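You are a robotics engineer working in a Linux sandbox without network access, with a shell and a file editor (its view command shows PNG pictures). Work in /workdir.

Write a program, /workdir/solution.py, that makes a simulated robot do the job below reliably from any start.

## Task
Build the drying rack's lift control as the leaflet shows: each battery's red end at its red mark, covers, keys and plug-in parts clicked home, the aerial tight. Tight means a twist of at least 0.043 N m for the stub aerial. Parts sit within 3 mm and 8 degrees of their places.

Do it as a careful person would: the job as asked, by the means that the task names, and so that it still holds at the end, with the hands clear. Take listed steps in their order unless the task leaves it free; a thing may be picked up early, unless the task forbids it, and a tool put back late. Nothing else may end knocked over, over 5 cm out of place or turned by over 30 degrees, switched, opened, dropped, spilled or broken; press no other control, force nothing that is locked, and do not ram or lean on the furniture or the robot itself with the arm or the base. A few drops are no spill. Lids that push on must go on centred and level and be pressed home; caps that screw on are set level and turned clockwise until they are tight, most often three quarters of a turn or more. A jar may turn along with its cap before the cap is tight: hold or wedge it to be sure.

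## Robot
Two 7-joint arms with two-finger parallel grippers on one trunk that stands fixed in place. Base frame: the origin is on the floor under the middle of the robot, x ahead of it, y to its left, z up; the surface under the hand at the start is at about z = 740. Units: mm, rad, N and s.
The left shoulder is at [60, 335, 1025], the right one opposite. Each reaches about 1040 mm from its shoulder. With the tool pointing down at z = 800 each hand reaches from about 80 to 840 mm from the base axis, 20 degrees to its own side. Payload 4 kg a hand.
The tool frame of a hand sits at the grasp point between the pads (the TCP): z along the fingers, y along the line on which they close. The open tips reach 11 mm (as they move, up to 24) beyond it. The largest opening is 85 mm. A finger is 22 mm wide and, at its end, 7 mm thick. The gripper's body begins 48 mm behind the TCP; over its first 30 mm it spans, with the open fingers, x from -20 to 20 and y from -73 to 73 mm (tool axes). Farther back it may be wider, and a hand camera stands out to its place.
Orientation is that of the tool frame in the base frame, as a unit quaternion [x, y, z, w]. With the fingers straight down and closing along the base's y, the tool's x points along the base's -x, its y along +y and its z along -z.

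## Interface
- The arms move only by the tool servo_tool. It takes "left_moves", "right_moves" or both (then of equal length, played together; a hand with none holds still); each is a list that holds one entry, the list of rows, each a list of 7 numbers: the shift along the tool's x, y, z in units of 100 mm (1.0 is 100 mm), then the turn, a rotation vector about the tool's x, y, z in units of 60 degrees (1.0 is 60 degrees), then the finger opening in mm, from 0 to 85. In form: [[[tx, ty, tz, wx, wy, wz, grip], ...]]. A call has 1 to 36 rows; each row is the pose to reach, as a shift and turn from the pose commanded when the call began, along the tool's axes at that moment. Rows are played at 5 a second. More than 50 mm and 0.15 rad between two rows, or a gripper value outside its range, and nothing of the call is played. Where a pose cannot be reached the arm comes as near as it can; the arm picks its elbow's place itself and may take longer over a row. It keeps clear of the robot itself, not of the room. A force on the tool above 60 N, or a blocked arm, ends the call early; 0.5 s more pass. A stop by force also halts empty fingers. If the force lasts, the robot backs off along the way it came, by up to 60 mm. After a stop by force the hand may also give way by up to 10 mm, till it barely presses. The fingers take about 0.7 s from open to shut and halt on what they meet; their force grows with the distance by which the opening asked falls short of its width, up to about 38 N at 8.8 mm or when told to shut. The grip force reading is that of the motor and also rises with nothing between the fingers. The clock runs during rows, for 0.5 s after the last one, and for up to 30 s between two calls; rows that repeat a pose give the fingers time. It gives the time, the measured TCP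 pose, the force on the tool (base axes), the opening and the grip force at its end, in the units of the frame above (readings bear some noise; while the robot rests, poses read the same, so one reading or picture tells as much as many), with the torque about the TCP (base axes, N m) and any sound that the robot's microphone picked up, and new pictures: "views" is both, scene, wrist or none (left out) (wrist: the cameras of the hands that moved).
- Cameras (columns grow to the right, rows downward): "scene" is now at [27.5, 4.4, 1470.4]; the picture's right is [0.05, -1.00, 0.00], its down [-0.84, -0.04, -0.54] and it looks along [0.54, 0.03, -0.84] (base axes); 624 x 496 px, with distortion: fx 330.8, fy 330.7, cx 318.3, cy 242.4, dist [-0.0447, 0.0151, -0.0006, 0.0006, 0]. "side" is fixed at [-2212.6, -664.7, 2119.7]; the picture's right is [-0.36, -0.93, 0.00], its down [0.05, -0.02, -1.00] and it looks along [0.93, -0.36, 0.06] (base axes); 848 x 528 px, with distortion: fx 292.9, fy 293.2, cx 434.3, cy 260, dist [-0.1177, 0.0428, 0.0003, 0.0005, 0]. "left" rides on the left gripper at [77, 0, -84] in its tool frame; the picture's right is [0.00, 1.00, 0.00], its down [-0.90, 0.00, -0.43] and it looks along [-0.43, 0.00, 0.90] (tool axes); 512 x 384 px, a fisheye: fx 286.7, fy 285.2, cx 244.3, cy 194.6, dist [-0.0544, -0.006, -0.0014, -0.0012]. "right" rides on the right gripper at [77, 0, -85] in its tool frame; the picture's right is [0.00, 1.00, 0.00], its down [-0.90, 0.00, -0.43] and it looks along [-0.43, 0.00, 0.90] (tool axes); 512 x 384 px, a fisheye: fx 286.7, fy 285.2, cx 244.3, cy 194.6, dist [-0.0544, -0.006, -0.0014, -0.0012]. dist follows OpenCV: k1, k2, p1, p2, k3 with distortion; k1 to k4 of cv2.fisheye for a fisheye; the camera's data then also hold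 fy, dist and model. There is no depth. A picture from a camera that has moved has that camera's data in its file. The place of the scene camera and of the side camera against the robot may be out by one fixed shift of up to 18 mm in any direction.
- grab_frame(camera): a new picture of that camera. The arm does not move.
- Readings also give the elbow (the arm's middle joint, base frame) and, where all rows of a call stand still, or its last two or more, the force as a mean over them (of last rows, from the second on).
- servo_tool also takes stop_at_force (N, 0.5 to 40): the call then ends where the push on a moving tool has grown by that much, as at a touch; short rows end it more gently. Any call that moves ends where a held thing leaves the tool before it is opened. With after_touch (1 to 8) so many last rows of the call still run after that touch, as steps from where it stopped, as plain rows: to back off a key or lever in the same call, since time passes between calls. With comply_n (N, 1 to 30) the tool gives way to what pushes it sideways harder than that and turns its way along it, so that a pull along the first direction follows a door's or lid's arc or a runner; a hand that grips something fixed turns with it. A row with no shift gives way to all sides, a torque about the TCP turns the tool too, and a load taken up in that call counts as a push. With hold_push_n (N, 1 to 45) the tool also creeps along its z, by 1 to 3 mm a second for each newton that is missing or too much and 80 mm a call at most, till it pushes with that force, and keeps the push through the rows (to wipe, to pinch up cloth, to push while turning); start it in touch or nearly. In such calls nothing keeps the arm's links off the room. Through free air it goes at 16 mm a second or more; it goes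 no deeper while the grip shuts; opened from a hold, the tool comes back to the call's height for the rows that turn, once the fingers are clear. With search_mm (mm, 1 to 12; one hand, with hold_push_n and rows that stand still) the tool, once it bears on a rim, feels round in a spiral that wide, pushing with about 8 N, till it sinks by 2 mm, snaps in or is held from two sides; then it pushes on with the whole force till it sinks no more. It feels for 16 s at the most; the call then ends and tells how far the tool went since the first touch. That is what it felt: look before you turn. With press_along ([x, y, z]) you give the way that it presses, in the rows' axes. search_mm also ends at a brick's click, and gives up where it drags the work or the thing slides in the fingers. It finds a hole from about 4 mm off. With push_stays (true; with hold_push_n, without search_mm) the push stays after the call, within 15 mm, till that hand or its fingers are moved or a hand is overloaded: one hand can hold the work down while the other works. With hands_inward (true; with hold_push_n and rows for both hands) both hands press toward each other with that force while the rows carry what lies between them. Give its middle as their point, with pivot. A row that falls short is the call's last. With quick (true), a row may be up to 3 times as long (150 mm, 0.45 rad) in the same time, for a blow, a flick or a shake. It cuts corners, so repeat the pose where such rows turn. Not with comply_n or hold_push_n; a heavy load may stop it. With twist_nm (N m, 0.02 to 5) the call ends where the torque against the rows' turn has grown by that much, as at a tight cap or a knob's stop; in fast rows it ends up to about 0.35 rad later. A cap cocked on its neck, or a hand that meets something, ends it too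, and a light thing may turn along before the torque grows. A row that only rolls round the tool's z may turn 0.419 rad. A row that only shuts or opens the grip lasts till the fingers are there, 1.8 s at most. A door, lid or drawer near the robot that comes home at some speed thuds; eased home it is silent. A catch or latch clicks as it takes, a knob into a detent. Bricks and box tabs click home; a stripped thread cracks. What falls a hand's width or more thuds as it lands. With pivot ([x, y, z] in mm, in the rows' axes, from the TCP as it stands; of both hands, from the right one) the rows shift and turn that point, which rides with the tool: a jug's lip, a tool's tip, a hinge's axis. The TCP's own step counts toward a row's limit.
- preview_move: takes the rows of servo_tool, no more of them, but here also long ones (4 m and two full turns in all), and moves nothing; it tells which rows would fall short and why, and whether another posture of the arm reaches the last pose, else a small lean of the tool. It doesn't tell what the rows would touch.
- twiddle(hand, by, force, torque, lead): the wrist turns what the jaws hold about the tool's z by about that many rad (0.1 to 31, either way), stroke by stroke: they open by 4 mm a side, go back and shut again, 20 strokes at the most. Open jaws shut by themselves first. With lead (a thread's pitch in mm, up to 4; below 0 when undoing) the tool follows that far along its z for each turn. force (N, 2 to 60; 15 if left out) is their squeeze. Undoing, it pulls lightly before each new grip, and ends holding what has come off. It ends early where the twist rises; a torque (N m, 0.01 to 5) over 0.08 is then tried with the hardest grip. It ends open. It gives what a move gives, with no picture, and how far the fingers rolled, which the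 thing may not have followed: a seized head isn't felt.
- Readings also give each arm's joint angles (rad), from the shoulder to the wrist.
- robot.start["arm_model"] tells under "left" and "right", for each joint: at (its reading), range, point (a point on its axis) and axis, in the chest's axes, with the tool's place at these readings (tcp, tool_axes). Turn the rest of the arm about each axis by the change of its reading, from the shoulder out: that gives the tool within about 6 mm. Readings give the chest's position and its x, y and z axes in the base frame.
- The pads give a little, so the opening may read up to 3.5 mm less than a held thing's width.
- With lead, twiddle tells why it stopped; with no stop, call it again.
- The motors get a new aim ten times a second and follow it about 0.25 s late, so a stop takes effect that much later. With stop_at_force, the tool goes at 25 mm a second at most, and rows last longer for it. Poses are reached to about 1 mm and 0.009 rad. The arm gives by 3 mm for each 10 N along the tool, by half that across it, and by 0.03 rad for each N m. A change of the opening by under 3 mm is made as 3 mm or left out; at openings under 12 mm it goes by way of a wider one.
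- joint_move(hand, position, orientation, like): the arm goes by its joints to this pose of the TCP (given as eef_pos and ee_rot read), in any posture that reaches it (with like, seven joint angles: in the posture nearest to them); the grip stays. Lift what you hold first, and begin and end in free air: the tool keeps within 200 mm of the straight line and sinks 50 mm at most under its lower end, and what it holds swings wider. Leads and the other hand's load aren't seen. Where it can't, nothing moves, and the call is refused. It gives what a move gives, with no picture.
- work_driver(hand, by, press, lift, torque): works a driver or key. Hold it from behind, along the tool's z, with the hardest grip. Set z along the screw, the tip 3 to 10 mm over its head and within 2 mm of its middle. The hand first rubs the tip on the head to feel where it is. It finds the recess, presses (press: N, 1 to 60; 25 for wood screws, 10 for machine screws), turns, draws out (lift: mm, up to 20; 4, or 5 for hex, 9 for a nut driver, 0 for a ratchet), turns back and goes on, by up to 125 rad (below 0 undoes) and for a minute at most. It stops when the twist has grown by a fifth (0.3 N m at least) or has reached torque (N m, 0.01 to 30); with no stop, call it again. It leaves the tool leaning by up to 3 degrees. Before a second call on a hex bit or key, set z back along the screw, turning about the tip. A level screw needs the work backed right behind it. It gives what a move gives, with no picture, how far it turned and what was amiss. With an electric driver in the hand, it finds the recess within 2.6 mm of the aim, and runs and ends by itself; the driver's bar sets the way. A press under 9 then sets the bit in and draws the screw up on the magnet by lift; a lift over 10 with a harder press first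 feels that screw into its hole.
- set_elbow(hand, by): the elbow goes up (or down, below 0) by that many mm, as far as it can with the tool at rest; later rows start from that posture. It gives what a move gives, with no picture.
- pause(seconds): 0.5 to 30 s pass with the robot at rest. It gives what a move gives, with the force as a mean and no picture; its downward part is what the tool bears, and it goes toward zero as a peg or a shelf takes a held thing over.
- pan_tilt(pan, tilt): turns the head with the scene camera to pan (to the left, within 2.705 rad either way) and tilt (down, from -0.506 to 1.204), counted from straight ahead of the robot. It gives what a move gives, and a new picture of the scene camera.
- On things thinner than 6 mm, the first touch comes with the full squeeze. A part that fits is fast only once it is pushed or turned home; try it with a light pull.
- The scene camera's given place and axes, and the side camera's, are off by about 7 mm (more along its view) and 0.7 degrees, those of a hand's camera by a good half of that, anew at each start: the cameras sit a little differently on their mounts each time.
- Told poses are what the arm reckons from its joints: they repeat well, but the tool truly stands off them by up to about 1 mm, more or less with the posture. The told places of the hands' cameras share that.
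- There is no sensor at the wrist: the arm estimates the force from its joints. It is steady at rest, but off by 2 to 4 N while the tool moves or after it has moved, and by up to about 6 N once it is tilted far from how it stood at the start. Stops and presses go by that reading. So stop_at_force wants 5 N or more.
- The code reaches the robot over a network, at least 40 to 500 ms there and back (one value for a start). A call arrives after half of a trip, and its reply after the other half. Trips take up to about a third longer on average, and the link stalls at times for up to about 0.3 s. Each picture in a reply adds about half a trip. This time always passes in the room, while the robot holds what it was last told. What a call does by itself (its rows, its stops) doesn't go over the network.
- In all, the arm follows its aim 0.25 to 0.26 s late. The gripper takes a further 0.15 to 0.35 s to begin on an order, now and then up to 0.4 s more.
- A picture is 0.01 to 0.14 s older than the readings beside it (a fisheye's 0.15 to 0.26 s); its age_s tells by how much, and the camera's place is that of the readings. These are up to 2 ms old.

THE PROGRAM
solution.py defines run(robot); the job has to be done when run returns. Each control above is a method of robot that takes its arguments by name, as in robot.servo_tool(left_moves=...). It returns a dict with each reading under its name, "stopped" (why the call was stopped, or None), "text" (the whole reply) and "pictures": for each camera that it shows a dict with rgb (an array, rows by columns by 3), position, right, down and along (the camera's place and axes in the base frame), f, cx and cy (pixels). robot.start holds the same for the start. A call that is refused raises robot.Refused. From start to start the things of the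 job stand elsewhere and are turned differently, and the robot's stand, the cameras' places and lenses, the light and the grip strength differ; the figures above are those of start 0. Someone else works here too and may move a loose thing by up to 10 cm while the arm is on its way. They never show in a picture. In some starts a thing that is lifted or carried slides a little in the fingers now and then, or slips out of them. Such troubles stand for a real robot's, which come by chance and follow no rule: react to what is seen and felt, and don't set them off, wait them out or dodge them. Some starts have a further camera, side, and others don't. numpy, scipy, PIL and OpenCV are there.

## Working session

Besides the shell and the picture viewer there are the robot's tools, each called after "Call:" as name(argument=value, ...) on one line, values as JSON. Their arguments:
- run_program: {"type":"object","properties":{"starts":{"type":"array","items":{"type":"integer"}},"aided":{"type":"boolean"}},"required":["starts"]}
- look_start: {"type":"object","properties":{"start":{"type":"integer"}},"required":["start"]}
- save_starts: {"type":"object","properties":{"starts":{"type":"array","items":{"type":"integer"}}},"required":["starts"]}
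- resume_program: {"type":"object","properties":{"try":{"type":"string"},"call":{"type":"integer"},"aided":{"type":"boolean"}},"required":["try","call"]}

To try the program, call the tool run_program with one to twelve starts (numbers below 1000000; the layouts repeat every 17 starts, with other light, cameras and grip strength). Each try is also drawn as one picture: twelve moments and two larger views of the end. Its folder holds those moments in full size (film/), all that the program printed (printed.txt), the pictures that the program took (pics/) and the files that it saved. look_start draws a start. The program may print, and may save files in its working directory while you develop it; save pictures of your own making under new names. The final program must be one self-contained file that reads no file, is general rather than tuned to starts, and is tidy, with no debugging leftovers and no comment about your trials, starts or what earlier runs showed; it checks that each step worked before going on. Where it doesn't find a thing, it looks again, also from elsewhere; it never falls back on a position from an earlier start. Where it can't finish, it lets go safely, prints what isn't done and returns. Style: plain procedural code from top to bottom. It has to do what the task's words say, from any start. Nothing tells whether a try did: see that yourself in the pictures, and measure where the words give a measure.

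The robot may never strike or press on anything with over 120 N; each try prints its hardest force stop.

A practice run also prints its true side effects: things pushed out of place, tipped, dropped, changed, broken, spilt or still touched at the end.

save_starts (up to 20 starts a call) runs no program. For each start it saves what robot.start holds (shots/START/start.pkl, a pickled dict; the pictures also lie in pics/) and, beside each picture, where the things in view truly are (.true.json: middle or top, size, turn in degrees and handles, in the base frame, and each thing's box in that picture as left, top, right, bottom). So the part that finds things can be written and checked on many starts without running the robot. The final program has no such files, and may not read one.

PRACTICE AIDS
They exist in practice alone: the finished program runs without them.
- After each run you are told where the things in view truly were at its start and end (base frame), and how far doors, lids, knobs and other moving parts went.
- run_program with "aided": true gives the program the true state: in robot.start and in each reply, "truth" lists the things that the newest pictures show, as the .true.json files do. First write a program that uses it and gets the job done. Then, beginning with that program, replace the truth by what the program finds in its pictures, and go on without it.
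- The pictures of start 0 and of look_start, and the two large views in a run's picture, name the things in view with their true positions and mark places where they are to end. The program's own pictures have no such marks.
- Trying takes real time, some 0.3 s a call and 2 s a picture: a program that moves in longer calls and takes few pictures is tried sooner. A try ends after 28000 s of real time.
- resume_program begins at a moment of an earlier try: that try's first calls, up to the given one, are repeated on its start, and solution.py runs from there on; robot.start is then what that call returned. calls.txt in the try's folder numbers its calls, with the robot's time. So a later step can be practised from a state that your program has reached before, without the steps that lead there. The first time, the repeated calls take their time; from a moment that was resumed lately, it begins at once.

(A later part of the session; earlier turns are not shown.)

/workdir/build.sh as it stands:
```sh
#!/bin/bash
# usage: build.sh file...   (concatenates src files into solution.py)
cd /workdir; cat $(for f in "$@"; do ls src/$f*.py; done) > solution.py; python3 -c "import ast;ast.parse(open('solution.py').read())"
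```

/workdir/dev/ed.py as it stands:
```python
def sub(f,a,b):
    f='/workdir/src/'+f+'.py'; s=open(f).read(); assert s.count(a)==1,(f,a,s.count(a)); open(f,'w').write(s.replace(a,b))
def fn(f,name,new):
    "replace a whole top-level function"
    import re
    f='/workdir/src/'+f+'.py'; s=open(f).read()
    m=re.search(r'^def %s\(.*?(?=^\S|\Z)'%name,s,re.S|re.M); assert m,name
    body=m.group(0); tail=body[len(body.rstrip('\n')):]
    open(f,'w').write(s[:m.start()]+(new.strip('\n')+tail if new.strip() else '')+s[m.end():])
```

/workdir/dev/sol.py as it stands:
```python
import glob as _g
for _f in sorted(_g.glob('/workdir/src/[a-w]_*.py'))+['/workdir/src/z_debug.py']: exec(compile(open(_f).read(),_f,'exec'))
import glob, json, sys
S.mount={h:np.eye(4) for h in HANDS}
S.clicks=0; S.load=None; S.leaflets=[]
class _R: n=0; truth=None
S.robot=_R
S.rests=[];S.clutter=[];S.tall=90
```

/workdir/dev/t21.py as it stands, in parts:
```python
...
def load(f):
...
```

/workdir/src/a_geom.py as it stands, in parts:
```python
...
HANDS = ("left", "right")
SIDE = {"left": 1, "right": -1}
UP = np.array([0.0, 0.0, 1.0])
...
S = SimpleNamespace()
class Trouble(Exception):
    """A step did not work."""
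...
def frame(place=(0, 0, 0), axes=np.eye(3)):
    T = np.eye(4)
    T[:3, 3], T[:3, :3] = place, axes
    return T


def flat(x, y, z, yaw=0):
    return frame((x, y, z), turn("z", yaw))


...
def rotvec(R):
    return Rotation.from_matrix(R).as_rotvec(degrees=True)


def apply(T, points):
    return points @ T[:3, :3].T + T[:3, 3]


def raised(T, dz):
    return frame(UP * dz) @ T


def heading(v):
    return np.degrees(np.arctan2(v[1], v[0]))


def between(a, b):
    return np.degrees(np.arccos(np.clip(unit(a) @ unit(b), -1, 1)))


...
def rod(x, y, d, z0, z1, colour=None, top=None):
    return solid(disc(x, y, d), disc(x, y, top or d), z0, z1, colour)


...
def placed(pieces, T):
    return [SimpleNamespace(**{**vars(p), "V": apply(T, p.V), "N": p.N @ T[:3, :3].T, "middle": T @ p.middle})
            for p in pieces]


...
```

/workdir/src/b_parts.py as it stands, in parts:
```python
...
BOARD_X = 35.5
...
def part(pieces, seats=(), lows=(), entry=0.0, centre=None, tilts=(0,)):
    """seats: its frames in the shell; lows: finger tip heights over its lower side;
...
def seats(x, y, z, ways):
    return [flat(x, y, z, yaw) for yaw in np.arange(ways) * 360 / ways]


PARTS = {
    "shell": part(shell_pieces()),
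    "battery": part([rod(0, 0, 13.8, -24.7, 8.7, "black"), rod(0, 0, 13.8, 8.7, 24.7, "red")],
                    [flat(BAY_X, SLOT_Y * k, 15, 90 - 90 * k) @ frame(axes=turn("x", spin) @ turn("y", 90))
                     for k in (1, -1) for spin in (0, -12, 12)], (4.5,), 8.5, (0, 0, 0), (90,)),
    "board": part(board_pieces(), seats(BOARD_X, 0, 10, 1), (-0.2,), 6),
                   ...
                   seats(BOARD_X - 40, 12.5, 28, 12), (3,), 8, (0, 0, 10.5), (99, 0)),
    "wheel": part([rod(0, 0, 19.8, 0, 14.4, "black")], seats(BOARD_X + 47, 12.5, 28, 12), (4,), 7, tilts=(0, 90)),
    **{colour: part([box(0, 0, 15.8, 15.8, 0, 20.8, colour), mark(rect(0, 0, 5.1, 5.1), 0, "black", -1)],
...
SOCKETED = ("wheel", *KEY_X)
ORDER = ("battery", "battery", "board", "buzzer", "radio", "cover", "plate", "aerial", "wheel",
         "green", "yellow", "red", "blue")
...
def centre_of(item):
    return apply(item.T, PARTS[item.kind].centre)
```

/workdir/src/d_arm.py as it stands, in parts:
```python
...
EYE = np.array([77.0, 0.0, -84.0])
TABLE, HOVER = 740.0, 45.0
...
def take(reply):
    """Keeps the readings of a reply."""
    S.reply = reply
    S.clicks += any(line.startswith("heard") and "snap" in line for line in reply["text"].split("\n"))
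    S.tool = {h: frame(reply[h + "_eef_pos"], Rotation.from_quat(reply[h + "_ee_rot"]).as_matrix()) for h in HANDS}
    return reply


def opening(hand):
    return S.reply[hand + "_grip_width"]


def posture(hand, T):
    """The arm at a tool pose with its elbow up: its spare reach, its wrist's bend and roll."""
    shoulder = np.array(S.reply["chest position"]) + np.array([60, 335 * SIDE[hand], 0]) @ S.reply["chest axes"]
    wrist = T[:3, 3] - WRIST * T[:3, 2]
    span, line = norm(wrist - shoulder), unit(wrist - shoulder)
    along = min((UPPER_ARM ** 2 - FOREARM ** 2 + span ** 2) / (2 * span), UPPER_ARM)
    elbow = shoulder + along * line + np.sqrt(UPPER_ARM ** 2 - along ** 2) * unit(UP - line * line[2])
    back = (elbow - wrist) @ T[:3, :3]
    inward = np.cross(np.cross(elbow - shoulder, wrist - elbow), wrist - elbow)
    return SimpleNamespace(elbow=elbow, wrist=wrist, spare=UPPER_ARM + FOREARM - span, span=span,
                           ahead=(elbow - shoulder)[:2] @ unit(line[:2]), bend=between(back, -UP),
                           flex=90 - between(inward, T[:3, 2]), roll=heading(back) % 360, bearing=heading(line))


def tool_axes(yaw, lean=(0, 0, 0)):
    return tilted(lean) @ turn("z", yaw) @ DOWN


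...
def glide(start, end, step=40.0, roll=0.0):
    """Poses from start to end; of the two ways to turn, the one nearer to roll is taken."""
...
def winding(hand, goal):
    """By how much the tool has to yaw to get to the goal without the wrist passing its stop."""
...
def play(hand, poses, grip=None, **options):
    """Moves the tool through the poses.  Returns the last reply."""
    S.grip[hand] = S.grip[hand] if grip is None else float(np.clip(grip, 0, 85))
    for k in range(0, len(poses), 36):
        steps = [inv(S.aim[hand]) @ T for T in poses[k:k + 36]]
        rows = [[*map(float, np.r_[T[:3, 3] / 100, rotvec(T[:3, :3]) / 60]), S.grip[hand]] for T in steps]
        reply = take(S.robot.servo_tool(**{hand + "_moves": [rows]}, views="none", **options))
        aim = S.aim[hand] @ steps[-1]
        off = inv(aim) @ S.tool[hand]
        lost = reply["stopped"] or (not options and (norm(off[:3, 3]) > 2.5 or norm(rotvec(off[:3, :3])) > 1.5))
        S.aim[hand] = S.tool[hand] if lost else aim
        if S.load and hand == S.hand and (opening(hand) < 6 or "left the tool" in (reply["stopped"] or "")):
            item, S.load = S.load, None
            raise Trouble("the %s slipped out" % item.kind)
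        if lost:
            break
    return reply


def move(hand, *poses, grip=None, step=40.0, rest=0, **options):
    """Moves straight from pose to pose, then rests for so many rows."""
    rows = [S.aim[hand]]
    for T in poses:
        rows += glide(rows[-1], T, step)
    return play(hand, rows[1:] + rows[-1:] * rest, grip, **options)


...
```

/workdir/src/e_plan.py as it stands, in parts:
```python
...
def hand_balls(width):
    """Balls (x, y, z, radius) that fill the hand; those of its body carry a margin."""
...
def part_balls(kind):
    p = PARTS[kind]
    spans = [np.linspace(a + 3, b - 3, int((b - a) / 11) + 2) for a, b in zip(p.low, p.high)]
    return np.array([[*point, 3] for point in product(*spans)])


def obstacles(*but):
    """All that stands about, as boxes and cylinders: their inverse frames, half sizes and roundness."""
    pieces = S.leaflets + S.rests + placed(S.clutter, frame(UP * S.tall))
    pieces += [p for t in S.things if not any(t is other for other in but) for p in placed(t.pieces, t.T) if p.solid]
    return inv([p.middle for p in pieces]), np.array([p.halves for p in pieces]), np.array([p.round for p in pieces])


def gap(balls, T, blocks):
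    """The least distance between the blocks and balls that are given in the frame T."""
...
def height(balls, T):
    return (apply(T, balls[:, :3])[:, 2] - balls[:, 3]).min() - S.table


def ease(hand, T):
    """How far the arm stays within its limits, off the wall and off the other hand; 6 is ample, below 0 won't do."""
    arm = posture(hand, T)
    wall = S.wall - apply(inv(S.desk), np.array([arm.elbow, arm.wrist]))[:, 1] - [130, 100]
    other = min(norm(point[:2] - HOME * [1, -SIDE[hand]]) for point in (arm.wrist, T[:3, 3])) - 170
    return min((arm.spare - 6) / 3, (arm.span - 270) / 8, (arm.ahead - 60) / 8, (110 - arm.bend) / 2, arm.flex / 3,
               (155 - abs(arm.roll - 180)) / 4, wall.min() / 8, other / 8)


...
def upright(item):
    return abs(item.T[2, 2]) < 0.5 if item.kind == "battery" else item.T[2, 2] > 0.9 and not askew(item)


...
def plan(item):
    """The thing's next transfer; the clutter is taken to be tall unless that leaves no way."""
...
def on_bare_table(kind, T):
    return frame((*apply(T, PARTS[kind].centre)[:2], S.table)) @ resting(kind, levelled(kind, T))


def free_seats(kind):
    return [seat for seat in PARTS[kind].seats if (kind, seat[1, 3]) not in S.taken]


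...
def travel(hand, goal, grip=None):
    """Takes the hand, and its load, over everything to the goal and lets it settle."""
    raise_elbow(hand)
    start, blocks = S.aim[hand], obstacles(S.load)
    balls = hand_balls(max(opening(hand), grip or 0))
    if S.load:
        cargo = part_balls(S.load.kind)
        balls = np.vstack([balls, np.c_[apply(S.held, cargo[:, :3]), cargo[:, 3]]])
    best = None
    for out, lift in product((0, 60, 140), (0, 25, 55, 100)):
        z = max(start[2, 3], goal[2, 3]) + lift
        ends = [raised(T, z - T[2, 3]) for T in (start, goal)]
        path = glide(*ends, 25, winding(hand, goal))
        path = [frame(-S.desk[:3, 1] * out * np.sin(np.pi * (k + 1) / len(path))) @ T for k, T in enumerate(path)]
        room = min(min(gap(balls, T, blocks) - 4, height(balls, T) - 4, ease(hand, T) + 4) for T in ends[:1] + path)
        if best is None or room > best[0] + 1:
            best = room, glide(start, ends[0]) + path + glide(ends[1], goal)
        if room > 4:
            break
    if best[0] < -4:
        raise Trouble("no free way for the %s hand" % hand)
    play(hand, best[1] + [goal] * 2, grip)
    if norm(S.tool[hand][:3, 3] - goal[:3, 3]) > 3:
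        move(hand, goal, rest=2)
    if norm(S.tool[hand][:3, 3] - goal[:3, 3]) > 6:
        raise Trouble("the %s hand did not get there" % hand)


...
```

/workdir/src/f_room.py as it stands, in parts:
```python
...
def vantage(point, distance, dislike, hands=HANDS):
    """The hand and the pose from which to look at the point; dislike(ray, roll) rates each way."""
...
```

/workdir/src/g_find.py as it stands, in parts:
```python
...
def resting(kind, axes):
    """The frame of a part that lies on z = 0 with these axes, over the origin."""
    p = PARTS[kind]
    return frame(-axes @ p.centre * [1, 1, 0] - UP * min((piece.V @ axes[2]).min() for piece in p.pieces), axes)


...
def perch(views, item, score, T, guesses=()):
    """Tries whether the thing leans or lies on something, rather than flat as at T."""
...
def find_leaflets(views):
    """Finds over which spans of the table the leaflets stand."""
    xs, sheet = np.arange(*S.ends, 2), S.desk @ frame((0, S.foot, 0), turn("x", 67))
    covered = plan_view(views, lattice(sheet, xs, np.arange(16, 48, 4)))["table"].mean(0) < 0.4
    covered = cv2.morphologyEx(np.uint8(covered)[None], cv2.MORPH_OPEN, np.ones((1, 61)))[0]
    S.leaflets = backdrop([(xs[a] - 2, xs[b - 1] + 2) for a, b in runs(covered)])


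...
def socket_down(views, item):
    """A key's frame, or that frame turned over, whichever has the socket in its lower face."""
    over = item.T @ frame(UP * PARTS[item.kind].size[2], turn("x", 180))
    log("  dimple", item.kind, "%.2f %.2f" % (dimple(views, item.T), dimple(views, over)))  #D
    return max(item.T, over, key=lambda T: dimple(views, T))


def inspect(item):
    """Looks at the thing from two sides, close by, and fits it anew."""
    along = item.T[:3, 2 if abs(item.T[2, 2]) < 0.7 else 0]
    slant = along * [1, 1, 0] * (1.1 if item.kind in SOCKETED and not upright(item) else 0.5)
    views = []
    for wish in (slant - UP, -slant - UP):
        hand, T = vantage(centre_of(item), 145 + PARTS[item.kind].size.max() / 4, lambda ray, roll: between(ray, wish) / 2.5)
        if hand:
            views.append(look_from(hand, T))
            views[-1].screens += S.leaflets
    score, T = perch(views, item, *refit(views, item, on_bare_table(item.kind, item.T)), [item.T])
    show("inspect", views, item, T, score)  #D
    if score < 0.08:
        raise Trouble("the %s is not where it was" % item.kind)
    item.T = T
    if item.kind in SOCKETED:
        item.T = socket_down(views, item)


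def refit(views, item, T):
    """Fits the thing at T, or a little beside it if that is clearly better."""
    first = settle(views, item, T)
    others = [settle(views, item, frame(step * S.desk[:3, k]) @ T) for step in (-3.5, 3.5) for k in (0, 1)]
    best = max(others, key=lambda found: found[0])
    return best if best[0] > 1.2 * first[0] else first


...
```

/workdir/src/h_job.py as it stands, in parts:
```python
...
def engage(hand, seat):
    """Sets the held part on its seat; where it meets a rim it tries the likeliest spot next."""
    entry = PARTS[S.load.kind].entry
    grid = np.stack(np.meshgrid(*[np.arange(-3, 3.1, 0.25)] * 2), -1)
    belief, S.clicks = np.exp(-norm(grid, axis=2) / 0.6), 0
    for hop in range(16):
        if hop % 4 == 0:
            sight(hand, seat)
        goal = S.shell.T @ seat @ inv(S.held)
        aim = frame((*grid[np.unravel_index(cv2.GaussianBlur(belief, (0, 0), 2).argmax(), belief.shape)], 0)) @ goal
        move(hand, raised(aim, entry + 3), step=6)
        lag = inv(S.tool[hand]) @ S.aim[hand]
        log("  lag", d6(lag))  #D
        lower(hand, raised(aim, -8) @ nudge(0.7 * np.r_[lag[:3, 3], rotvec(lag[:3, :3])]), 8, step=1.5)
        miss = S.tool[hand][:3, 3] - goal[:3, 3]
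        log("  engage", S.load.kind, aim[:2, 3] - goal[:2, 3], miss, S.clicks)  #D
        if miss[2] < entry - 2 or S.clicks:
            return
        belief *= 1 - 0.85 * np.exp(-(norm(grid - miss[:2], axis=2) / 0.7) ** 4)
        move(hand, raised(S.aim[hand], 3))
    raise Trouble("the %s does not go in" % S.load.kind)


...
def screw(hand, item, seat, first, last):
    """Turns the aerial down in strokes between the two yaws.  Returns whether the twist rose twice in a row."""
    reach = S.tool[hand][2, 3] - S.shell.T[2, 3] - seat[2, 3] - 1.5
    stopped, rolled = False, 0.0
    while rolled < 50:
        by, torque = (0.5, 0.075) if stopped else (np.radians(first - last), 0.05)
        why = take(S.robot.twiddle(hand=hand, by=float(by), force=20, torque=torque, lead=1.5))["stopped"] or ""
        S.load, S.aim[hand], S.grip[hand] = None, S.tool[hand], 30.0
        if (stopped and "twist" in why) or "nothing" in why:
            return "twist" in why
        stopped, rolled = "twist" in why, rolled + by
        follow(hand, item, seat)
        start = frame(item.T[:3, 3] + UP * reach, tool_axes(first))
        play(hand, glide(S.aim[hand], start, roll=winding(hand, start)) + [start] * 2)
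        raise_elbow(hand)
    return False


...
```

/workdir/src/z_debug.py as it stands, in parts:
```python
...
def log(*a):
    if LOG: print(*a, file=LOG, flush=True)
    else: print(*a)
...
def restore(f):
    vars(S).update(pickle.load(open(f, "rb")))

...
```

```bash
cd /workdir/dev; export OMP_NUM_THREADS=1 OPENBLAS_NUM_THREADS=1; cat > e2.py <<'E'
from ed import *
sub('b_parts','''    "wheel": part([rod(0, 0, 19.8, 0, 14.4, "black")], seats(BOARD_X + 47, 12.5, 28, 12), (4,), 7, tilts=(0, 90)),''',
'''    "wheel": part([rod(0, 0, 19.8, 0, 13.4, "black"), rod(0, 0, 19.8, 13.4, 14.4, "black", 18)],
                  seats(BOARD_X + 47, 12.5, 28, 12), (4,), 7, (0, 0, 7.2), (0, 90)),''')
sub('g_find','UP * PARTS[item.kind].size[2], turn','UP * PARTS[item.kind].high[2], turn')
sub('g_find','''    score, T = perch(views, item, *refit(views, item, on_bare_table(item.kind, item.T)), [item.T])
''','''    guesses = [on_bare_table(item.kind, item.T)]
    if item.kind in SOCKETED:
        guesses += [flat(*centre_of(item)[:2], S.table, heading(along) + yaw) @ resting(item.kind, axes)
                    for axes in PARTS[item.kind].lies for yaw in (0, 90)]
    score, T = perch(views, item, *max((refit(views, item, T) for T in guesses), key=lambda found: found[0]), [item.T])
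''')
sub('d_arm','''        lost = reply["stopped"] or (not options and (norm(off[:3, 3]) > 2.5 or norm(rotvec(off[:3, :3])) > 1.5))
''','''        short = "out of reach" in reply["text"] and (norm(off[:3, 3]) > 2.5 or norm(rotvec(off[:3, :3])) > 1.5)
        lost = reply["stopped"] or short
''')
fn('d_arm','raise_elbow','''def off_wall(points):
    return S.wall - apply(inv(S.desk), np.array(points))[..., 1]


def raise_elbow(hand):
    """Brings the elbow back up if it has strayed far, or toward the wall."""
    top, elbow = posture(hand, S.tool[hand]).elbow, S.reply[hand + "_elbow"]
    if norm(top - elbow) > 80 or off_wall(elbow) < min(off_wall(top) - 30, 190):
        take(S.robot.set_elbow(hand=hand, by=100))
        S.aim[hand] = S.tool[hand]


def steer(hand, poses, grip=None):
    """Plays the poses; where the elbow could swing into the wall, only a few at a time."""
    while poses:
        raise_elbow(hand)
        walled = off_wall(posture(hand, S.tool[hand]).shoulder) < 500
        n = max(int((off_wall(S.reply[hand + "_elbow"]) - 70) / 30), 1) if walled else len(poses)
        play(hand, poses[:n], grip)
        poses = poses[n:] if norm(S.aim[hand] - poses[:n][-1]) < 6 else []
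''')
sub('d_arm','return SimpleNamespace(elbow=elbow, wrist=wrist, spare','return SimpleNamespace(shoulder=shoulder, elbow=elbow, wrist=wrist, spare')
sub('e_plan','''    wall = S.wall - apply(inv(S.desk), np.array([arm.elbow, arm.wrist]))[:, 1] - [130, 100]
''','''    wall = (off_wall([arm.elbow, arm.wrist]) - [130, 100]) / [16, 8]
''')
sub('e_plan','wall.min() / 8, other','wall.min(), other')
sub('e_plan','''    pieces = S.leaflets + S.rests + placed(S.clutter, frame(UP * S.tall))
''','''    pieces = placed(S.leaflets, frame(-S.desk[:3, 1] * S.tall / 12)) + S.rests + placed(S.clutter, frame(UP * S.tall))
''')
sub('g_find','(xs[a] - 2, xs[b - 1] + 2)','(xs[a] - 6, xs[b - 1] + 6)')
fn('e_plan','travel','''def route(hand, goal, out, lift):
    """A way to the goal: up, away from the leaflets by so much at the most, across, and back in."""
    ends = [raised(T, max(S.aim[hand][2, 3], goal[2, 3]) + lift - T[2, 3]) for T in (S.aim[hand], goal)]
    a, b = [frame(-S.desk[:3, 1] * np.clip(300 - off_wall(T[:3, 3]), 0, out)) @ T for T in ends]
    return (glide(S.aim[hand], ends[0], 25) + glide(ends[0], a, 25) + glide(a, b, 25, winding(hand, goal))
            + glide(b, ends[1], 25) + glide(ends[1], goal, 25))


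def travel(hand, goal, grip=None):
    """Takes the hand, and its load, over everything to the goal and lets it settle; mid-way it keeps more room."""
    blocks, balls = obstacles(S.load), hand_balls(max(opening(hand), grip or 0))
    if S.load:
        cargo = part_balls(S.load.kind)
        balls = np.vstack([balls, np.c_[apply(S.held, cargo[:, :3]), cargo[:, 3]]])
    best = None
    for out, lift in sorted(product((0, 50, 100, 170), (0, 25, 55, 100)), key=sum):
        path, room = route(hand, goal, out, lift), np.inf
        for T in path:
            away = min(norm(apply(T, EYE) - apply(end, EYE)) for end in (S.aim[hand], goal))
            if away > 5:
                clear = min(gap(balls, T, blocks), height(balls, T))
                room = min(room, clear / (1 + min(away, 75) / 30) - 4, ease(hand, T) + 4)
        if best is None or room > best[0] + 0.5:
            best = room, path
        if room > 4:
            break
    log("  travel", out, lift, "%.1f" % best[0])  #D
    if best[0] < -4:
        raise Trouble("no free way for the %s hand" % hand)
    steer(hand, best[1] + [goal] * 2, grip)
    if norm(S.tool[hand][:3, 3] - goal[:3, 3]) > 3 and norm(S.aim[hand] - goal) < 20:
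        move(hand, goal, rest=2)
    if norm(S.tool[hand][:3, 3] - goal[:3, 3]) > 6:
        raise Trouble("the %s hand did not get there" % hand)
''')
sub('h_job','''        move(hand, raised(aim, entry + 3), step=6)
''','''        if S.load.kind == "plate" and hop % 4 == 0:
            past_cover = frame(2.5 * S.shell.T[:3, 0]) @ aim
            move(hand, raised(past_cover, 22), raised(past_cover, entry + 4), step=4)
        move(hand, raised(aim, entry + 3), step=6)
''')
sub('h_job','''        play(hand, glide(S.aim[hand], start, roll=winding(hand, start)) + [start] * 2)
''','''        steer(hand, glide(S.aim[hand], start, roll=winding(hand, start)) + [start] * 2)
''')
E
python3 e2.py; python3 t18.py 18 19 23 31 | cut -c1-250
```

```text
18 1 bat l5/0 | bat l11/10 | boa l9/0 | buz l2/0 | rad l8/20 | cov r9/0 | pla r7/0 | aer l5/9,r12/44,r3/0,sw180 | whe l3/0 | gre r21/35,r5/0 | yel r3/0,r11/35,r4/0 | red r3/0,r12/35,r6/0 | blu r12/14,r18/35,r4/0
19 2 bat l3/0 | bat l11/10 | boa r10/0 | buz l5/0 | rad l10/0 | cov r9/10 | pla r7/0 | aer r4/9,r16/44,r2/0,sw180 | whe r2/0 | gre r5/14,r15/35,r4/0 | yel r3/0,r16/35,r4/0 | red r27/37,r15/45,r6/0 | blu r4/0,r14/35,r4/0
23 6 bat l3/0 | bat l12/2 | boa l22/7 | buz l2/0 | rad l9/0 | cov l9/10 | pla l7/0 | aer r5/9,l25/44,l2/0,sw180 | whe l3/0 | gre r11/35,r5/0 | yel r4/0,r10/35,r4/0 | red r4/0,r9/35,r6/0 | blu r3/0,l19/35,l5/0
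31 14 bat l3/0 | bat l14/4 | boa l23/10T15 | buz l4/10 | radio MISSING | cov r11/10 | pla r7/0 | aer r3/9,r13/44,r3/0,sw180 | whe r2/0 | gre r3/0,r12/35,r4/0 | yel r6/0,r12/35,r4/0 | red r12/35,r6/0 | blu l4/0,r19/35,r4/0
```

```bash
cd /workdir/dev; export OMP_NUM_THREADS=1 OPENBLAS_NUM_THREADS=1; cat > e3.py <<'E'
from ed import *
sub('d_arm','''        play(hand, poses[:n], grip)
        poses = poses[n:] if norm(S.aim[hand] - poses[:n][-1]) < 6 else []
''','''        play(hand, glide(S.aim[hand], poses[0]) + poses[1:n], grip)
        poses = poses[n:] if norm(S.aim[hand] - poses[:n][-1]) < 6 else []
''')
sub('e_plan','''room = min(room, clear / (1 + min(away, 75) / 30) - 4, ease(hand, T) + 4)''','''room = min(room, (clear + 3) / (1 + min(away, 75) / 22) - 7, 2 * ease(hand, T))''')
sub('e_plan','''        if room > 4:
''','''        if room > 0:
''')
sub('e_plan','if best[0] < -4:','if best[0] < -7:')
E
python3 e3.py; cat > t32.py <<'E'
# dry run of all travels
import sol
from sol import *
class R: n=0; truth=None
rooms=[]; tag=['']
def fake_steer(hand,poses,grip=None):
    S.aim[hand]=S.tool[hand]=poses[-1]; S.reply[hand+'_joint angles'][6]=np.radians(180-posture(hand,poses[-1]).roll)*SIDE[hand]
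    if grip is not None: S.reply[hand+'_grip_width']=grip
    rows.append(len(poses))
def flog(*a):
    if a[0]=='  travel': rooms.append((float(a[3]),tag[0]))
sol.steer=fake_steer; sol.log=flog; sol.snap=lambda h:None
def T(name,f,*a,**k):
    tag[0]=name
    try: f(*a,**k)
    except Trouble as e: print('   TROUBLE',name,e)
for s in map(int,sys.argv[1:]):
    restore('st%d.pkl'%s); S.robot=R; S.load=None; S.hand='right'; S.taken=[]; rooms.clear(); rows=[]; t0=time.time(); S.tall=90
    for h in HANDS: fake_steer(h,[frame((410,SIDE[h]*150,1000),tool_axes(0))],85)
    T('tour',tour)
    for kind in ORDER:
        L=[t for t in S.things if t.kind==kind]
        if not L: continue
        item=L[0]
        for k in range(4):
            along=item.T[:3,2 if abs(item.T[2,2])<.7 else 0]; slant=along*[1,1,0]*(1.1 if kind in SOCKETED and not upright(item) else .5)
            for wish in (slant-UP,-slant-UP):
                hand,V=vantage(centre_of(item),145+PARTS[kind].size.max()/4,lambda ray,roll:between(ray,wish)/2.5)
                if hand: T('look '+kind,look_from,hand,V)
                else: print('   no vantage',kind)
            try: way=plan(item)
            except Trouble: print('   no plan',kind); way=None; break
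            T('use',use,way.hand); T('pick '+kind,travel,way.hand,raised(way.grasp,HOVER),grip=way.wide)
            S.load,S.held=item,inv(way.grasp)@item.T; fake_steer(way.hand,[raised(way.grasp,30)],way.width)
            if way.final:
                for aside in (1,0) if PARTS[kind].size.max()>60 else (0,):
                    T('sight '+kind,travel,way.hand,frame(UP*(PARTS[kind].entry+22)+aside*(15*UP-75*S.desk[:3,1]))@way.release)
            else: T('lay '+kind,travel,way.hand,raised(way.release,30))
            S.load=None; fake_steer(way.hand,[raised(way.release,40)],way.width+5)
            if way.final: break
            item.T=on_bare_table(kind,way.target)
        seat=inv(S.shell.T)@way.target if way else free_seats(kind)[0]
        S.things.remove(item); seat=min(free_seats(kind),key=lambda q:norm(q-seat)); S.taken.append((kind,seat[1,3])); S.shell.pieces=S.shell.pieces+placed(item.pieces,seat)
    T('park',park,S.hand)
    print(s%17,len(rooms),'rows %.0f'%np.mean([r for r in rows if r>1]),'%.0fs'%(time.time()-t0),[r for r in sorted(rooms) if r[0]<-2][:7],flush=True)
E
(timeout 550 python3 t32.py 0 18 19 3 21 5 23 24 > /tmp/a.txt 2>&1 & timeout 550 python3 t32.py 25 26 27 28 12 30 31 32 33 > /tmp/b.txt 2>&1; wait); cat /tmp/a.txt /tmp/b.txt | cut -c1-200
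```

```text
0 105 rows 25 15s []
1 115 rows 25 18s [(-3.1, 'pick green')]
2 121 rows 25 19s [(-4.0, 'pick red'), (-3.7, 'lay red')]
3 112 rows 25 17s []
4 109 rows 26 15s []
5 103 rows 26 15s []
6 116 rows 26 18s [(-6.0, 'lay aerial')]
7 120 rows 26 16s []
8 96 rows 26 14s [(-3.3, 'lay aerial')]
9 107 rows 25 16s []
10 112 rows 25 16s []
11 107 rows 25 15s [(-3.4, 'lay battery')]
12 116 rows 26 16s [(-2.1, 'pick red')]
   TROUBLE tour no free way for the left hand
13 112 rows 25 18s [(-7.8, 'tour')]
   TROUBLE pick buzzer no free way for the right hand
14 105 rows 27 17s [(-7.6, 'pick buzzer')]
15 127 rows 26 19s [(-2.4, 'lay battery')]
16 103 rows 25 15s []
```

```bash
cd /workdir/dev; export OMP_NUM_THREADS=1 OPENBLAS_NUM_THREADS=1; cat > /tmp/dbg.py <<'E'
src=open('t32.py').read().replace("except Trouble as e: print('   TROUBLE',name,e)","""except Trouble as e:
        print('   TROUBLE',name,e); tb=sys.exc_info()[2]
        while tb.tb_next: tb=tb.tb_next
        L=tb.tb_frame.f_locals
        for P in [S.aim[L['hand']]]+L['best'][1][::2]: a=posture(L['hand'],P); print('     ',apply(inv(S.desk),P[:3,3]).round(),'gap %.0f ease %.1f'%(gap(L['balls'],P,L['blocks']),ease(L['hand'],P)),'spare %.0f span %.0f ahead %.0f flex %.0f roll %.0f'%(a.spare,a.span,a.ahead,a.flex,a.roll),off_wall([a.elbow,a.wrist]).round())
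""")
exec(src)
E
cp /tmp/dbg.py dbg.py; python3 dbg.py 30 31 | cut -c1-150
```

```text
   TROUBLE tour no free way for the left hand
      [184. 147. 260.] gap 219 ease 0.7 spare 247 span 488 ahead 106 flex 67 roll 28 [375. 290.]
      [184. 147. 260.] gap 219 ease 0.7 spare 247 span 488 ahead 106 flex 67 roll 28 [375. 290.]
      [181. 150. 260.] gap 220 ease 2.5 spare 250 span 485 ahead 104 flex 67 roll 35 [375. 289.]
      [174. 154. 260.] gap 222 ease 4.8 spare 255 span 480 ahead 98 flex 66 roll 49 [376. 289.]
      [168. 159. 260.] gap 207 ease 4.1 spare 259 span 476 ahead 93 flex 66 roll 63 [377. 288.]
      [161. 164. 260.] gap 204 ease 3.5 spare 264 span 471 ahead 88 flex 65 roll 77 [379. 288.]
      [155. 169. 260.] gap 198 ease 2.8 spare 269 span 466 ahead 83 flex 64 roll 91 [380. 287.]
      [149. 174. 260.] gap 185 ease 2.2 spare 274 span 461 ahead 77 flex 64 roll 105 [381. 286.]
      [142. 179. 260.] gap 174 ease 1.5 spare 279 span 456 ahead 72 flex 63 roll 119 [382. 286.]
      [136. 184. 260.] gap 164 ease 0.9 spare 283 span 452 ahead 67 flex 62 roll 133 [383. 285.]
      [129. 189. 260.] gap 156 ease 0.2 spare 288 span 447 ahead 62 flex 62 roll 147 [385. 284.]
      [123. 194. 260.] gap 151 ease -0.4 spare 293 span 442 ahead 57 flex 61 roll 160 [386. 284.]
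      [117. 199. 260.] gap 147 ease -1.1 spare 298 span 437 ahead 52 flex 60 roll 174 [387. 283.]
      [110. 204. 260.] gap 147 ease -1.7 spare 303 span 432 ahead 46 flex 59 roll 188 [389. 282.]
      [104. 209. 260.] gap 149 ease -2.3 spare 307 span 428 ahead 41 flex 59 roll 202 [390. 282.]
      [ 97. 214. 260.] gap 155 ease -2.9 spare 312 span 423 ahead 36 flex 58 roll 216 [392. 281.]
      [ 91. 219. 260.] gap 145 ease -3.6 spare 317 span 418 ahead 31 flex 57 roll 230 [394. 280.]
      [ 88. 221. 260.] gap 118 ease -3.9 spare 319 span 416 ahead 29 flex 57 roll 237 [395. 280.]
      [ 88. 221. 216.] gap 118 ease -0.7 spare 347 span 388 ahead 54 flex 48 roll 240 [384. 280.]
      [ 88. 221. 172.] gap 108 ease 3.4 spare 372 span 363 ahead 87 flex 39 roll 243 [371. 280.]
13 112 rows 25 18s [(-7.8, 'tour')]
   TROUBLE pick buzzer no free way for the right hand
      [208.  34.  71.] gap -6 ease 11.6 spare 299 span 436 ahead 243 flex 35 roll 120 [589. 405.]
      [208.  34.  90.] gap -4 ease 12.5 spare 295 span 440 ahead 230 flex 38 roll 119 [602. 405.]
      [208.  34. 128.] gap 29 ease 14.5 spare 284 span 451 ahead 205 flex 44 roll 116 [627. 405.]
      [212.  36. 128.] gap 28 ease 14.3 spare 286 span 449 ahead 203 flex 43 roll 110 [629. 408.]
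      [221.  38. 128.] gap 29 ease 13.9 spare 290 span 445 ahead 199 flex 42 roll 97 [633. 412.]
      [229.  41. 128.] gap 34 ease 13.4 spare 295 span 440 ahead 196 flex 40 roll 85 [636. 417.]
      [238.  43. 128.] gap 44 ease 11.9 spare 299 span 436 ahead 192 flex 39 roll 73 [640. 422.]
      [238.  43. 110.] gap 34 ease 11.9 spare 305 span 430 ahead 205 flex 36 roll 74 [627. 422.]
      [238.  43.  73.] gap 32 ease 9.8 spare 315 span 420 ahead 232 flex 30 roll 77 [600. 422.]
14 107 rows 27 16s [(-7.6, 'pick buzzer')]
```

```bash
cd /workdir/dev; export OMP_NUM_THREADS=1 OPENBLAS_NUM_THREADS=1; cat > e4.py <<'E'
from ed import *
sub('e_plan','''room = min(room, (clear + 3) / (1 + min(away, 75) / 22) - 7, 2 * ease(hand, T))''','''room = min(room, (clear + slack) / (1 + min(away, 75) / 22) - 7, ease(hand, T))''')
sub('e_plan','''    best = None
    for out, lift''','''    best, slack = None, 3 - min(gap(balls, S.aim[hand], blocks), 0)
    for out, lift''')
sub('e_plan','''    wall = (off_wall([arm.elbow, arm.wrist]) - [130, 100]) / [16, 8]
''','''    wall = off_wall([arm.elbow, arm.wrist]) - [130, 100]
''')
sub('e_plan','wall.min(), other','wall.min() / (14 if wall.min() > 0 else 5), other')
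E
python3 e4.py; (timeout 550 python3 t32.py 18 19 23 > /tmp/a.txt 2>&1 & timeout 550 python3 t32.py 25 30 31 > /tmp/b.txt 2>&1; wait); cat /tmp/a.txt /tmp/b.txt | cut -c1-200; cd ..; ./build.sh a_ b_ c_ d_ e_ f_ g_ h_ z_
```

```text
1 113 rows 26 17s []
2 119 rows 25 18s [(-4.0, 'pick red'), (-3.4, 'lay red')]
6 116 rows 25 17s [(-3.0, 'lay aerial')]
8 96 rows 26 13s []
13 120 rows 25 17s [(-3.9, 'tour')]
14 105 rows 27 16s [(-4.4, 'pick buzzer')]
```

Call:
run_program(starts=[2,4,5,6,7], aided=true)

```text
start 2: the program crashed; ended at 4 s after 4 calls; force stops 0; side effects: none; picture: runs/030_start2/film.png
truly, at the start (base frame, mm): control back shell middle [535.0, -33.0, 748.0], turned -47.0 degrees; battery middle [381.0, 192.0, 747.0], turned 88.0 degrees; battery middle [513.0, 86.0, 747.0], turned -31.0 degrees; circuit board middle [365.0, -42.0, 753.0], turned -118.0 degrees; radio module middle [226.0, 34.0, 745.0], turned -9.0 degrees; buzzer middle [289.0, 120.0, 745.0], turned -54.0 degrees; control face plate middle [459.0, -147.0, 749.0], turned 170.0 degrees; battery cover middle [700.0, -112.0, 749.0], turned -49.0 degrees; dimmer wheel middle [624.0, -332.0, 747.0], turned -146.0 degrees; stub aerial middle [677.0, -185.0, 748.0], turned 107.0 degrees; green key cap middle [616.0, -6.0, 748.0], turned 53.0 degrees; red key cap middle [838.0, -79.0, 748.0], turned -158.0 degrees; blue key cap middle [460.0, 84.0, 748.0], turned -130.0 degrees; yellow key cap middle [618.0, -197.0, 748.0], turned -9.0 degrees; control leaflet middle [618.0, 131.0, 887.0], turned -45.0 degrees; battery rest middle [408.0, 154.0, 743.0], turned -45.0 degrees
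truly, at the end (base frame, mm): control back shell middle [535.0, -33.0, 748.0], turned -47.0 degrees; battery middle [381.0, 192.0, 747.0], turned 88.0 degrees; battery middle [513.0, 86.0, 747.0], turned -31.0 degrees; circuit board middle [365.0, -42.0, 753.0], turned -118.0 degrees; radio module middle [226.0, 34.0, 745.0], turned -9.0 degrees; buzzer middle [289.0, 120.0, 745.0], turned -54.0 degrees; control face plate middle [459.0, -147.0, 749.0], turned 170.0 degrees; battery cover middle [700.0, -112.0, 749.0], turned -49.0 degrees; dimmer wheel middle [624.0, -332.0, 747.0], turned -146.0 degrees; stub aerial middle [677.0, -185.0, 748.0], turned 107.0 degrees; green key cap middle [616.0, -6.0, 748.0], turned 53.0 degrees; red key cap middle [838.0, -79.0, 748.0], turned -158.0 degrees; blue key cap middle [460.0, 84.0, 748.0], turned -130.0 degrees; yellow key cap middle [618.0, -197.0, 748.0], turned -9.0 degrees; control leaflet middle [618.0, 131.0, 887.0], turned -45.0 degrees; battery rest middle [408.0, 154.0, 743.0], turned -45.0 degrees
Stopped, as no free way for the right hand.  Not built in: battery, battery, board, buzzer, radio, cover, plate, aerial, wheel, green, yellow, red, blue.
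calls 4 clock 4.3 cpu 1
Traceback (most recent call last):
  File "solution.py", line 1574, in run
    try: _run(Spy(robot))
         ~~~~^^^^^^^^^^^^
  File "solution.py", line 1465, in run
    back_off()
    ~~~~~~~~^^
  File "solution.py", line 1433, in back_off
    move(hand, raised(S.aim[hand], np.clip(S.table + 130 - S.aim[hand][2, 3], 0, 70)), step=15)
                      ~~~~~^^^^^^
KeyError: None

start 4: the program crashed; ended at 5 s after 4 calls; force stops 0; side effects: none; picture: runs/030_start4/film.png
truly, at the start (base frame, mm): control back shell middle [616.0, 8.0, 748.0], turned -46.0 degrees; battery middle [523.0, 158.0, 751.0], turned -37.0 degrees; battery middle [550.0, 193.0, 751.0], turned -37.0 degrees; circuit board middle [418.0, 55.0, 760.0], turned -115.0 degrees; radio module middle [344.0, 109.0, 745.0], turned 22.0 degrees; buzzer middle [470.0, 198.0, 745.0], turned 57.0 degrees; control face plate middle [555.0, -97.0, 749.0], turned 119.0 degrees; battery cover middle [795.0, -163.0, 749.0], turned -156.0 degrees; dimmer wheel middle [694.0, -109.0, 747.0], turned -55.0 degrees; stub aerial middle [667.0, -180.0, 748.0], turned -80.0 degrees; green key cap middle [720.0, -218.0, 748.0], turned -113.0 degrees; red key cap middle [464.0, -22.0, 748.0], turned -122.0 degrees; blue key cap middle [503.0, -161.0, 748.0], turned 4.0 degrees; yellow key cap middle [667.0, -322.0, 748.0], turned 60.0 degrees; battery rest middle [537.0, 175.0, 743.0], turned -37.0 degrees; board rest middle [414.0, 74.0, 744.0], turned -45.0 degrees
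truly, at the end (base frame, mm): control back shell middle [616.0, 8.0, 748.0], turned -46.0 degrees; battery middle [523.0, 158.0, 751.0], turned -37.0 degrees; battery middle [550.0, 193.0, 751.0], turned -37.0 degrees; circuit board middle [418.0, 55.0, 760.0], turned -115.0 degrees; radio module middle [344.0, 109.0, 745.0], turned 22.0 degrees; buzzer middle [470.0, 198.0, 745.0], turned 57.0 degrees; control face plate middle [555.0, -97.0, 749.0], turned 119.0 degrees; battery cover middle [795.0, -163.0, 749.0], turned -156.0 degrees; dimmer wheel middle [694.0, -109.0, 747.0], turned -55.0 degrees; stub aerial middle [667.0, -180.0, 748.0], turned -80.0 degrees; green key cap middle [720.0, -218.0, 748.0], turned -113.0 degrees; red key cap middle [464.0, -22.0, 748.0], turned -122.0 degrees; blue key cap middle [503.0, -161.0, 748.0], turned 4.0 degrees; yellow key cap middle [667.0, -322.0, 748.0], turned 60.0 degrees; board rest middle [414.0, 74.0, 744.0], turned -45.0 degrees; battery rest middle [537.0, 175.0, 743.0], turned -37.0 degrees
Stopped, as no free way for the right hand.  Not built in: battery, battery, board, buzzer, radio, cover, plate, aerial, wheel, green, yellow, red, blue.
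calls 4 clock 4.3 cpu 1
Traceback (most recent call last):
  File "solution.py", line 1574, in run
    try: _run(Spy(robot))
         ~~~~^^^^^^^^^^^^
  File "solution.py", line 1465, in run
    back_off()
    ~~~~~~~~^^
  File "solution.py", line 1433, in back_off
    move(hand, raised(S.aim[hand], np.clip(S.table + 130 - S.aim[hand][2, 3], 0, 70)), step=15)
                      ~~~~~^^^^^^
KeyError: None

start 5: the program crashed; ended at 6 s after 4 calls; force stops 0; side effects: none; picture: runs/030_start5/film.png
truly, at the start (base frame, mm): control back shell middle [552.0, -4.0, 748.0], turned -31.0 degrees; battery middle [378.0, 130.0, 751.0], turned -41.0 degrees; battery middle [469.0, 122.0, 747.0], turned 118.0 degrees; circuit board middle [272.0, 48.0, 758.0], turned 46.0 degrees; radio module middle [385.0, 225.0, 745.0], turned -140.0 degrees; buzzer middle [423.0, -42.0, 745.0], turned -94.0 degrees; control face plate middle [451.0, -112.0, 749.0], turned -129.0 degrees; battery cover middle [681.0, -147.0, 749.0], turned 86.0 degrees; dimmer wheel middle [549.0, -115.0, 747.0], turned 45.0 degrees; stub aerial middle [561.0, -188.0, 748.0], turned -142.0 degrees; green key cap middle [533.0, -264.0, 748.0], turned 75.0 degrees; red key cap middle [382.0, -63.0, 748.0], turned -39.0 degrees; blue key cap middle [649.0, -229.0, 748.0], turned 147.0 degrees; yellow key cap middle [423.0, 16.0, 748.0], turned -30.0 degrees; control leaflet middle [636.0, 120.0, 887.0], turned -45.0 degrees; battery rest middle [393.0, 147.0, 743.0], turned -41.0 degrees
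truly, at the end (base frame, mm): control back shell middle [552.0, -4.0, 748.0], turned -31.0 degrees; battery middle [378.0, 130.0, 751.0], turned -41.0 degrees; battery middle [469.0, 122.0, 747.0], turned 118.0 degrees; circuit board middle [272.0, 48.0, 758.0], turned 46.0 degrees; radio module middle [385.0, 225.0, 745.0], turned -140.0 degrees; buzzer middle [423.0, -42.0, 745.0], turned -94.0 degrees; control face plate middle [451.0, -112.0, 749.0], turned -129.0 degrees; battery cover middle [681.0, -147.0, 749.0], turned 86.0 degrees; dimmer wheel middle [549.0, -115.0, 747.0], turned 45.0 degrees; stub aerial middle [561.0, -188.0, 748.0], turned -142.0 degrees; green key cap middle [533.0, -264.0, 748.0], turned 75.0 degrees; red key cap middle [382.0, -63.0, 748.0], turned -39.0 degrees; blue key cap middle [649.0, -229.0, 748.0], turned 147.0 degrees; yellow key cap middle [423.0, 16.0, 748.0], turned -30.0 degrees; battery rest middle [393.0, 147.0, 743.0], turned -41.0 degrees; control leaflet middle [636.0, 120.0, 887.0], turned -45.0 degrees
Stopped, as no free way for the right hand.  Not built in: battery, battery, board, buzzer, radio, cover, plate, aerial, wheel, green, yellow, red, blue.
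calls 4 clock 4.9 cpu 1
Traceback (most recent call last):
  File "solution.py", line 1574, in run
    try: _run(Spy(robot))
         ~~~~^^^^^^^^^^^^
  File "solution.py", line 1465, in run
    back_off()
    ~~~~~~~~^^
  File "solution.py", line 1433, in back_off
    move(hand, raised(S.aim[hand], np.clip(S.table + 130 - S.aim[hand][2, 3], 0, 70)), step=15)
                      ~~~~~^^^^^^
KeyError: None

start 6: the program crashed; ended at 5 s after 4 calls; force stops 0; side effects: none; picture: runs/030_start6/film.png
truly, at the start (base frame, mm): control back shell middle [598.0, 60.0, 748.0], turned -45.0 degrees; battery middle [454.0, 218.0, 751.0], turned -46.0 degrees; battery middle [518.0, 181.0, 747.0], turned 118.0 degrees; circuit board middle [400.0, 132.0, 758.0], turned 63.0 degrees; radio module middle [327.0, 68.0, 745.0], turned -74.0 degrees; buzzer middle [580.0, 160.0, 745.0], turned 20.0 degrees; control face plate middle [503.0, 36.0, 749.0], turned -44.0 degrees; battery cover middle [706.0, -51.0, 749.0], turned 114.0 degrees; dimmer wheel middle [555.0, -56.0, 747.0], turned 165.0 degrees; stub aerial middle [655.0, -123.0, 748.0], turned 35.0 degrees; green key cap middle [456.0, -57.0, 748.0], turned -68.0 degrees; red key cap middle [671.0, -201.0, 748.0], turned 21.0 degrees; blue key cap middle [587.0, -86.0, 748.0], turned 28.0 degrees; yellow key cap middle [686.0, -261.0, 748.0], turned 28.0 degrees; battery rest middle [470.0, 234.0, 743.0], turned -46.0 degrees; control leaflet middle [710.0, 178.0, 887.0], turned -46.0 degrees
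truly, at the end (base frame, mm): control back shell middle [598.0, 60.0, 748.0], turned -45.0 degrees; battery middle [454.0, 218.0, 751.0], turned -46.0 degrees; battery middle [518.0, 181.0, 747.0], turned 118.0 degrees; circuit board middle [400.0, 132.0, 758.0], turned 63.0 degrees; radio module middle [327.0, 68.0, 745.0], turned -74.0 degrees; buzzer middle [580.0, 160.0, 745.0], turned 20.0 degrees; control face plate middle [503.0, 36.0, 749.0], turned -44.0 degrees; battery cover middle [706.0, -51.0, 749.0], turned 114.0 degrees; dimmer wheel middle [555.0, -56.0, 747.0], turned 165.0 degrees; stub aerial middle [655.0, -123.0, 748.0], turned 35.0 degrees; green key cap middle [456.0, -57.0, 748.0], turned -68.0 degrees; red key cap middle [671.0, -201.0, 748.0], turned 21.0 degrees; blue key cap middle [587.0, -86.0, 748.0], turned 28.0 degrees; yellow key cap middle [686.0, -261.0, 748.0], turned 28.0 degrees; board rest middle [414.0, 145.0, 744.0], turned -45.0 degrees; battery rest middle [470.0, 234.0, 743.0], turned -46.0 degrees
Stopped, as no free way for the right hand.  Not built in: battery, battery, board, buzzer, radio, cover, plate, aerial, wheel, green, yellow, red, blue.
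calls 4 clock 4.3 cpu 1
Traceback (most recent call last):
  File "solution.py", line 1574, in run
    try: _run(Spy(robot))
         ~~~~^^^^^^^^^^^^
  File "solution.py", line 1465, in run
    back_off()
    ~~~~~~~~^^
  File "solution.py", line 1433, in back_off
    move(hand, raised(S.aim[hand], np.clip(S.table + 130 - S.aim[hand][2, 3], 0, 70)), step=15)
                      ~~~~~^^^^^^
KeyError: None

start 7: the program crashed; ended at 4 s after 4 calls; force stops 0; side effects: none; picture: runs/030_start7/film.png
truly, at the start (base frame, mm): control back shell middle [584.0, 133.0, 748.0], turned 136.0 degrees; battery middle [412.0, 246.0, 747.0], turned -117.0 degrees; battery middle [490.0, 248.0, 751.0], turned -42.0 degrees; circuit board middle [388.0, 116.0, 759.0], turned 133.0 degrees; radio module middle [344.0, 47.0, 745.0], turned -111.0 degrees; buzzer middle [497.0, 36.0, 745.0], turned -63.0 degrees; control face plate middle [560.0, -37.0, 749.0], turned -57.0 degrees; battery cover middle [715.0, -45.0, 749.0], turned -142.0 degrees; dimmer wheel middle [420.0, 6.0, 747.0], turned -140.0 degrees; stub aerial middle [654.0, -177.0, 748.0], turned -110.0 degrees; green key cap middle [677.0, 10.0, 748.0], turned 168.0 degrees; red key cap middle [434.0, -45.0, 748.0], turned -73.0 degrees; blue key cap middle [620.0, -114.0, 748.0], turned -46.0 degrees; yellow key cap middle [695.0, -145.0, 748.0], turned -81.0 degrees; board rest middle [414.0, 145.0, 744.0], turned -45.0 degrees; battery rest middle [475.0, 231.0, 743.0], turned -42.0 degrees
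truly, at the end (base frame, mm): control back shell middle [584.0, 133.0, 748.0], turned 136.0 degrees; battery middle [412.0, 246.0, 747.0], turned -117.0 degrees; battery middle [490.0, 248.0, 751.0], turned -42.0 degrees; circuit board middle [388.0, 116.0, 759.0], turned 133.0 degrees; radio module middle [344.0, 47.0, 745.0], turned -111.0 degrees; buzzer middle [497.0, 36.0, 745.0], turned -63.0 degrees; control face plate middle [560.0, -37.0, 749.0], turned -57.0 degrees; battery cover middle [715.0, -45.0, 749.0], turned -142.0 degrees; dimmer wheel middle [420.0, 6.0, 747.0], turned -140.0 degrees; stub aerial middle [654.0, -177.0, 748.0], turned -110.0 degrees; green key cap middle [677.0, 10.0, 748.0], turned 168.0 degrees; red key cap middle [434.0, -45.0, 748.0], turned -73.0 degrees; blue key cap middle [620.0, -114.0, 748.0], turned -46.0 degrees; yellow key cap middle [695.0, -145.0, 748.0], turned -81.0 degrees; board rest middle [414.0, 145.0, 744.0], turned -45.0 degrees; battery rest middle [475.0, 231.0, 743.0], turned -42.0 degrees
Stopped, as no free way for the right hand.  Not built in: battery, battery, board, buzzer, radio, cover, plate, aerial, wheel, green, yellow, red, blue.
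calls 4 clock 3.6 cpu 1
Traceback (most recent call last):
  File "solution.py", line 1574, in run
    try: _run(Spy(robot))
         ~~~~^^^^^^^^^^^^
  File "solution.py", line 1465, in run
    back_off()
    ~~~~~~~~^^
  File "solution.py", line 1433, in back_off
    move(hand, raised(S.aim[hand], np.clip(S.table + 130 - S.aim[hand][2, 3], 0, 70)), step=15)
                      ~~~~~^^^^^^
KeyError: None
```

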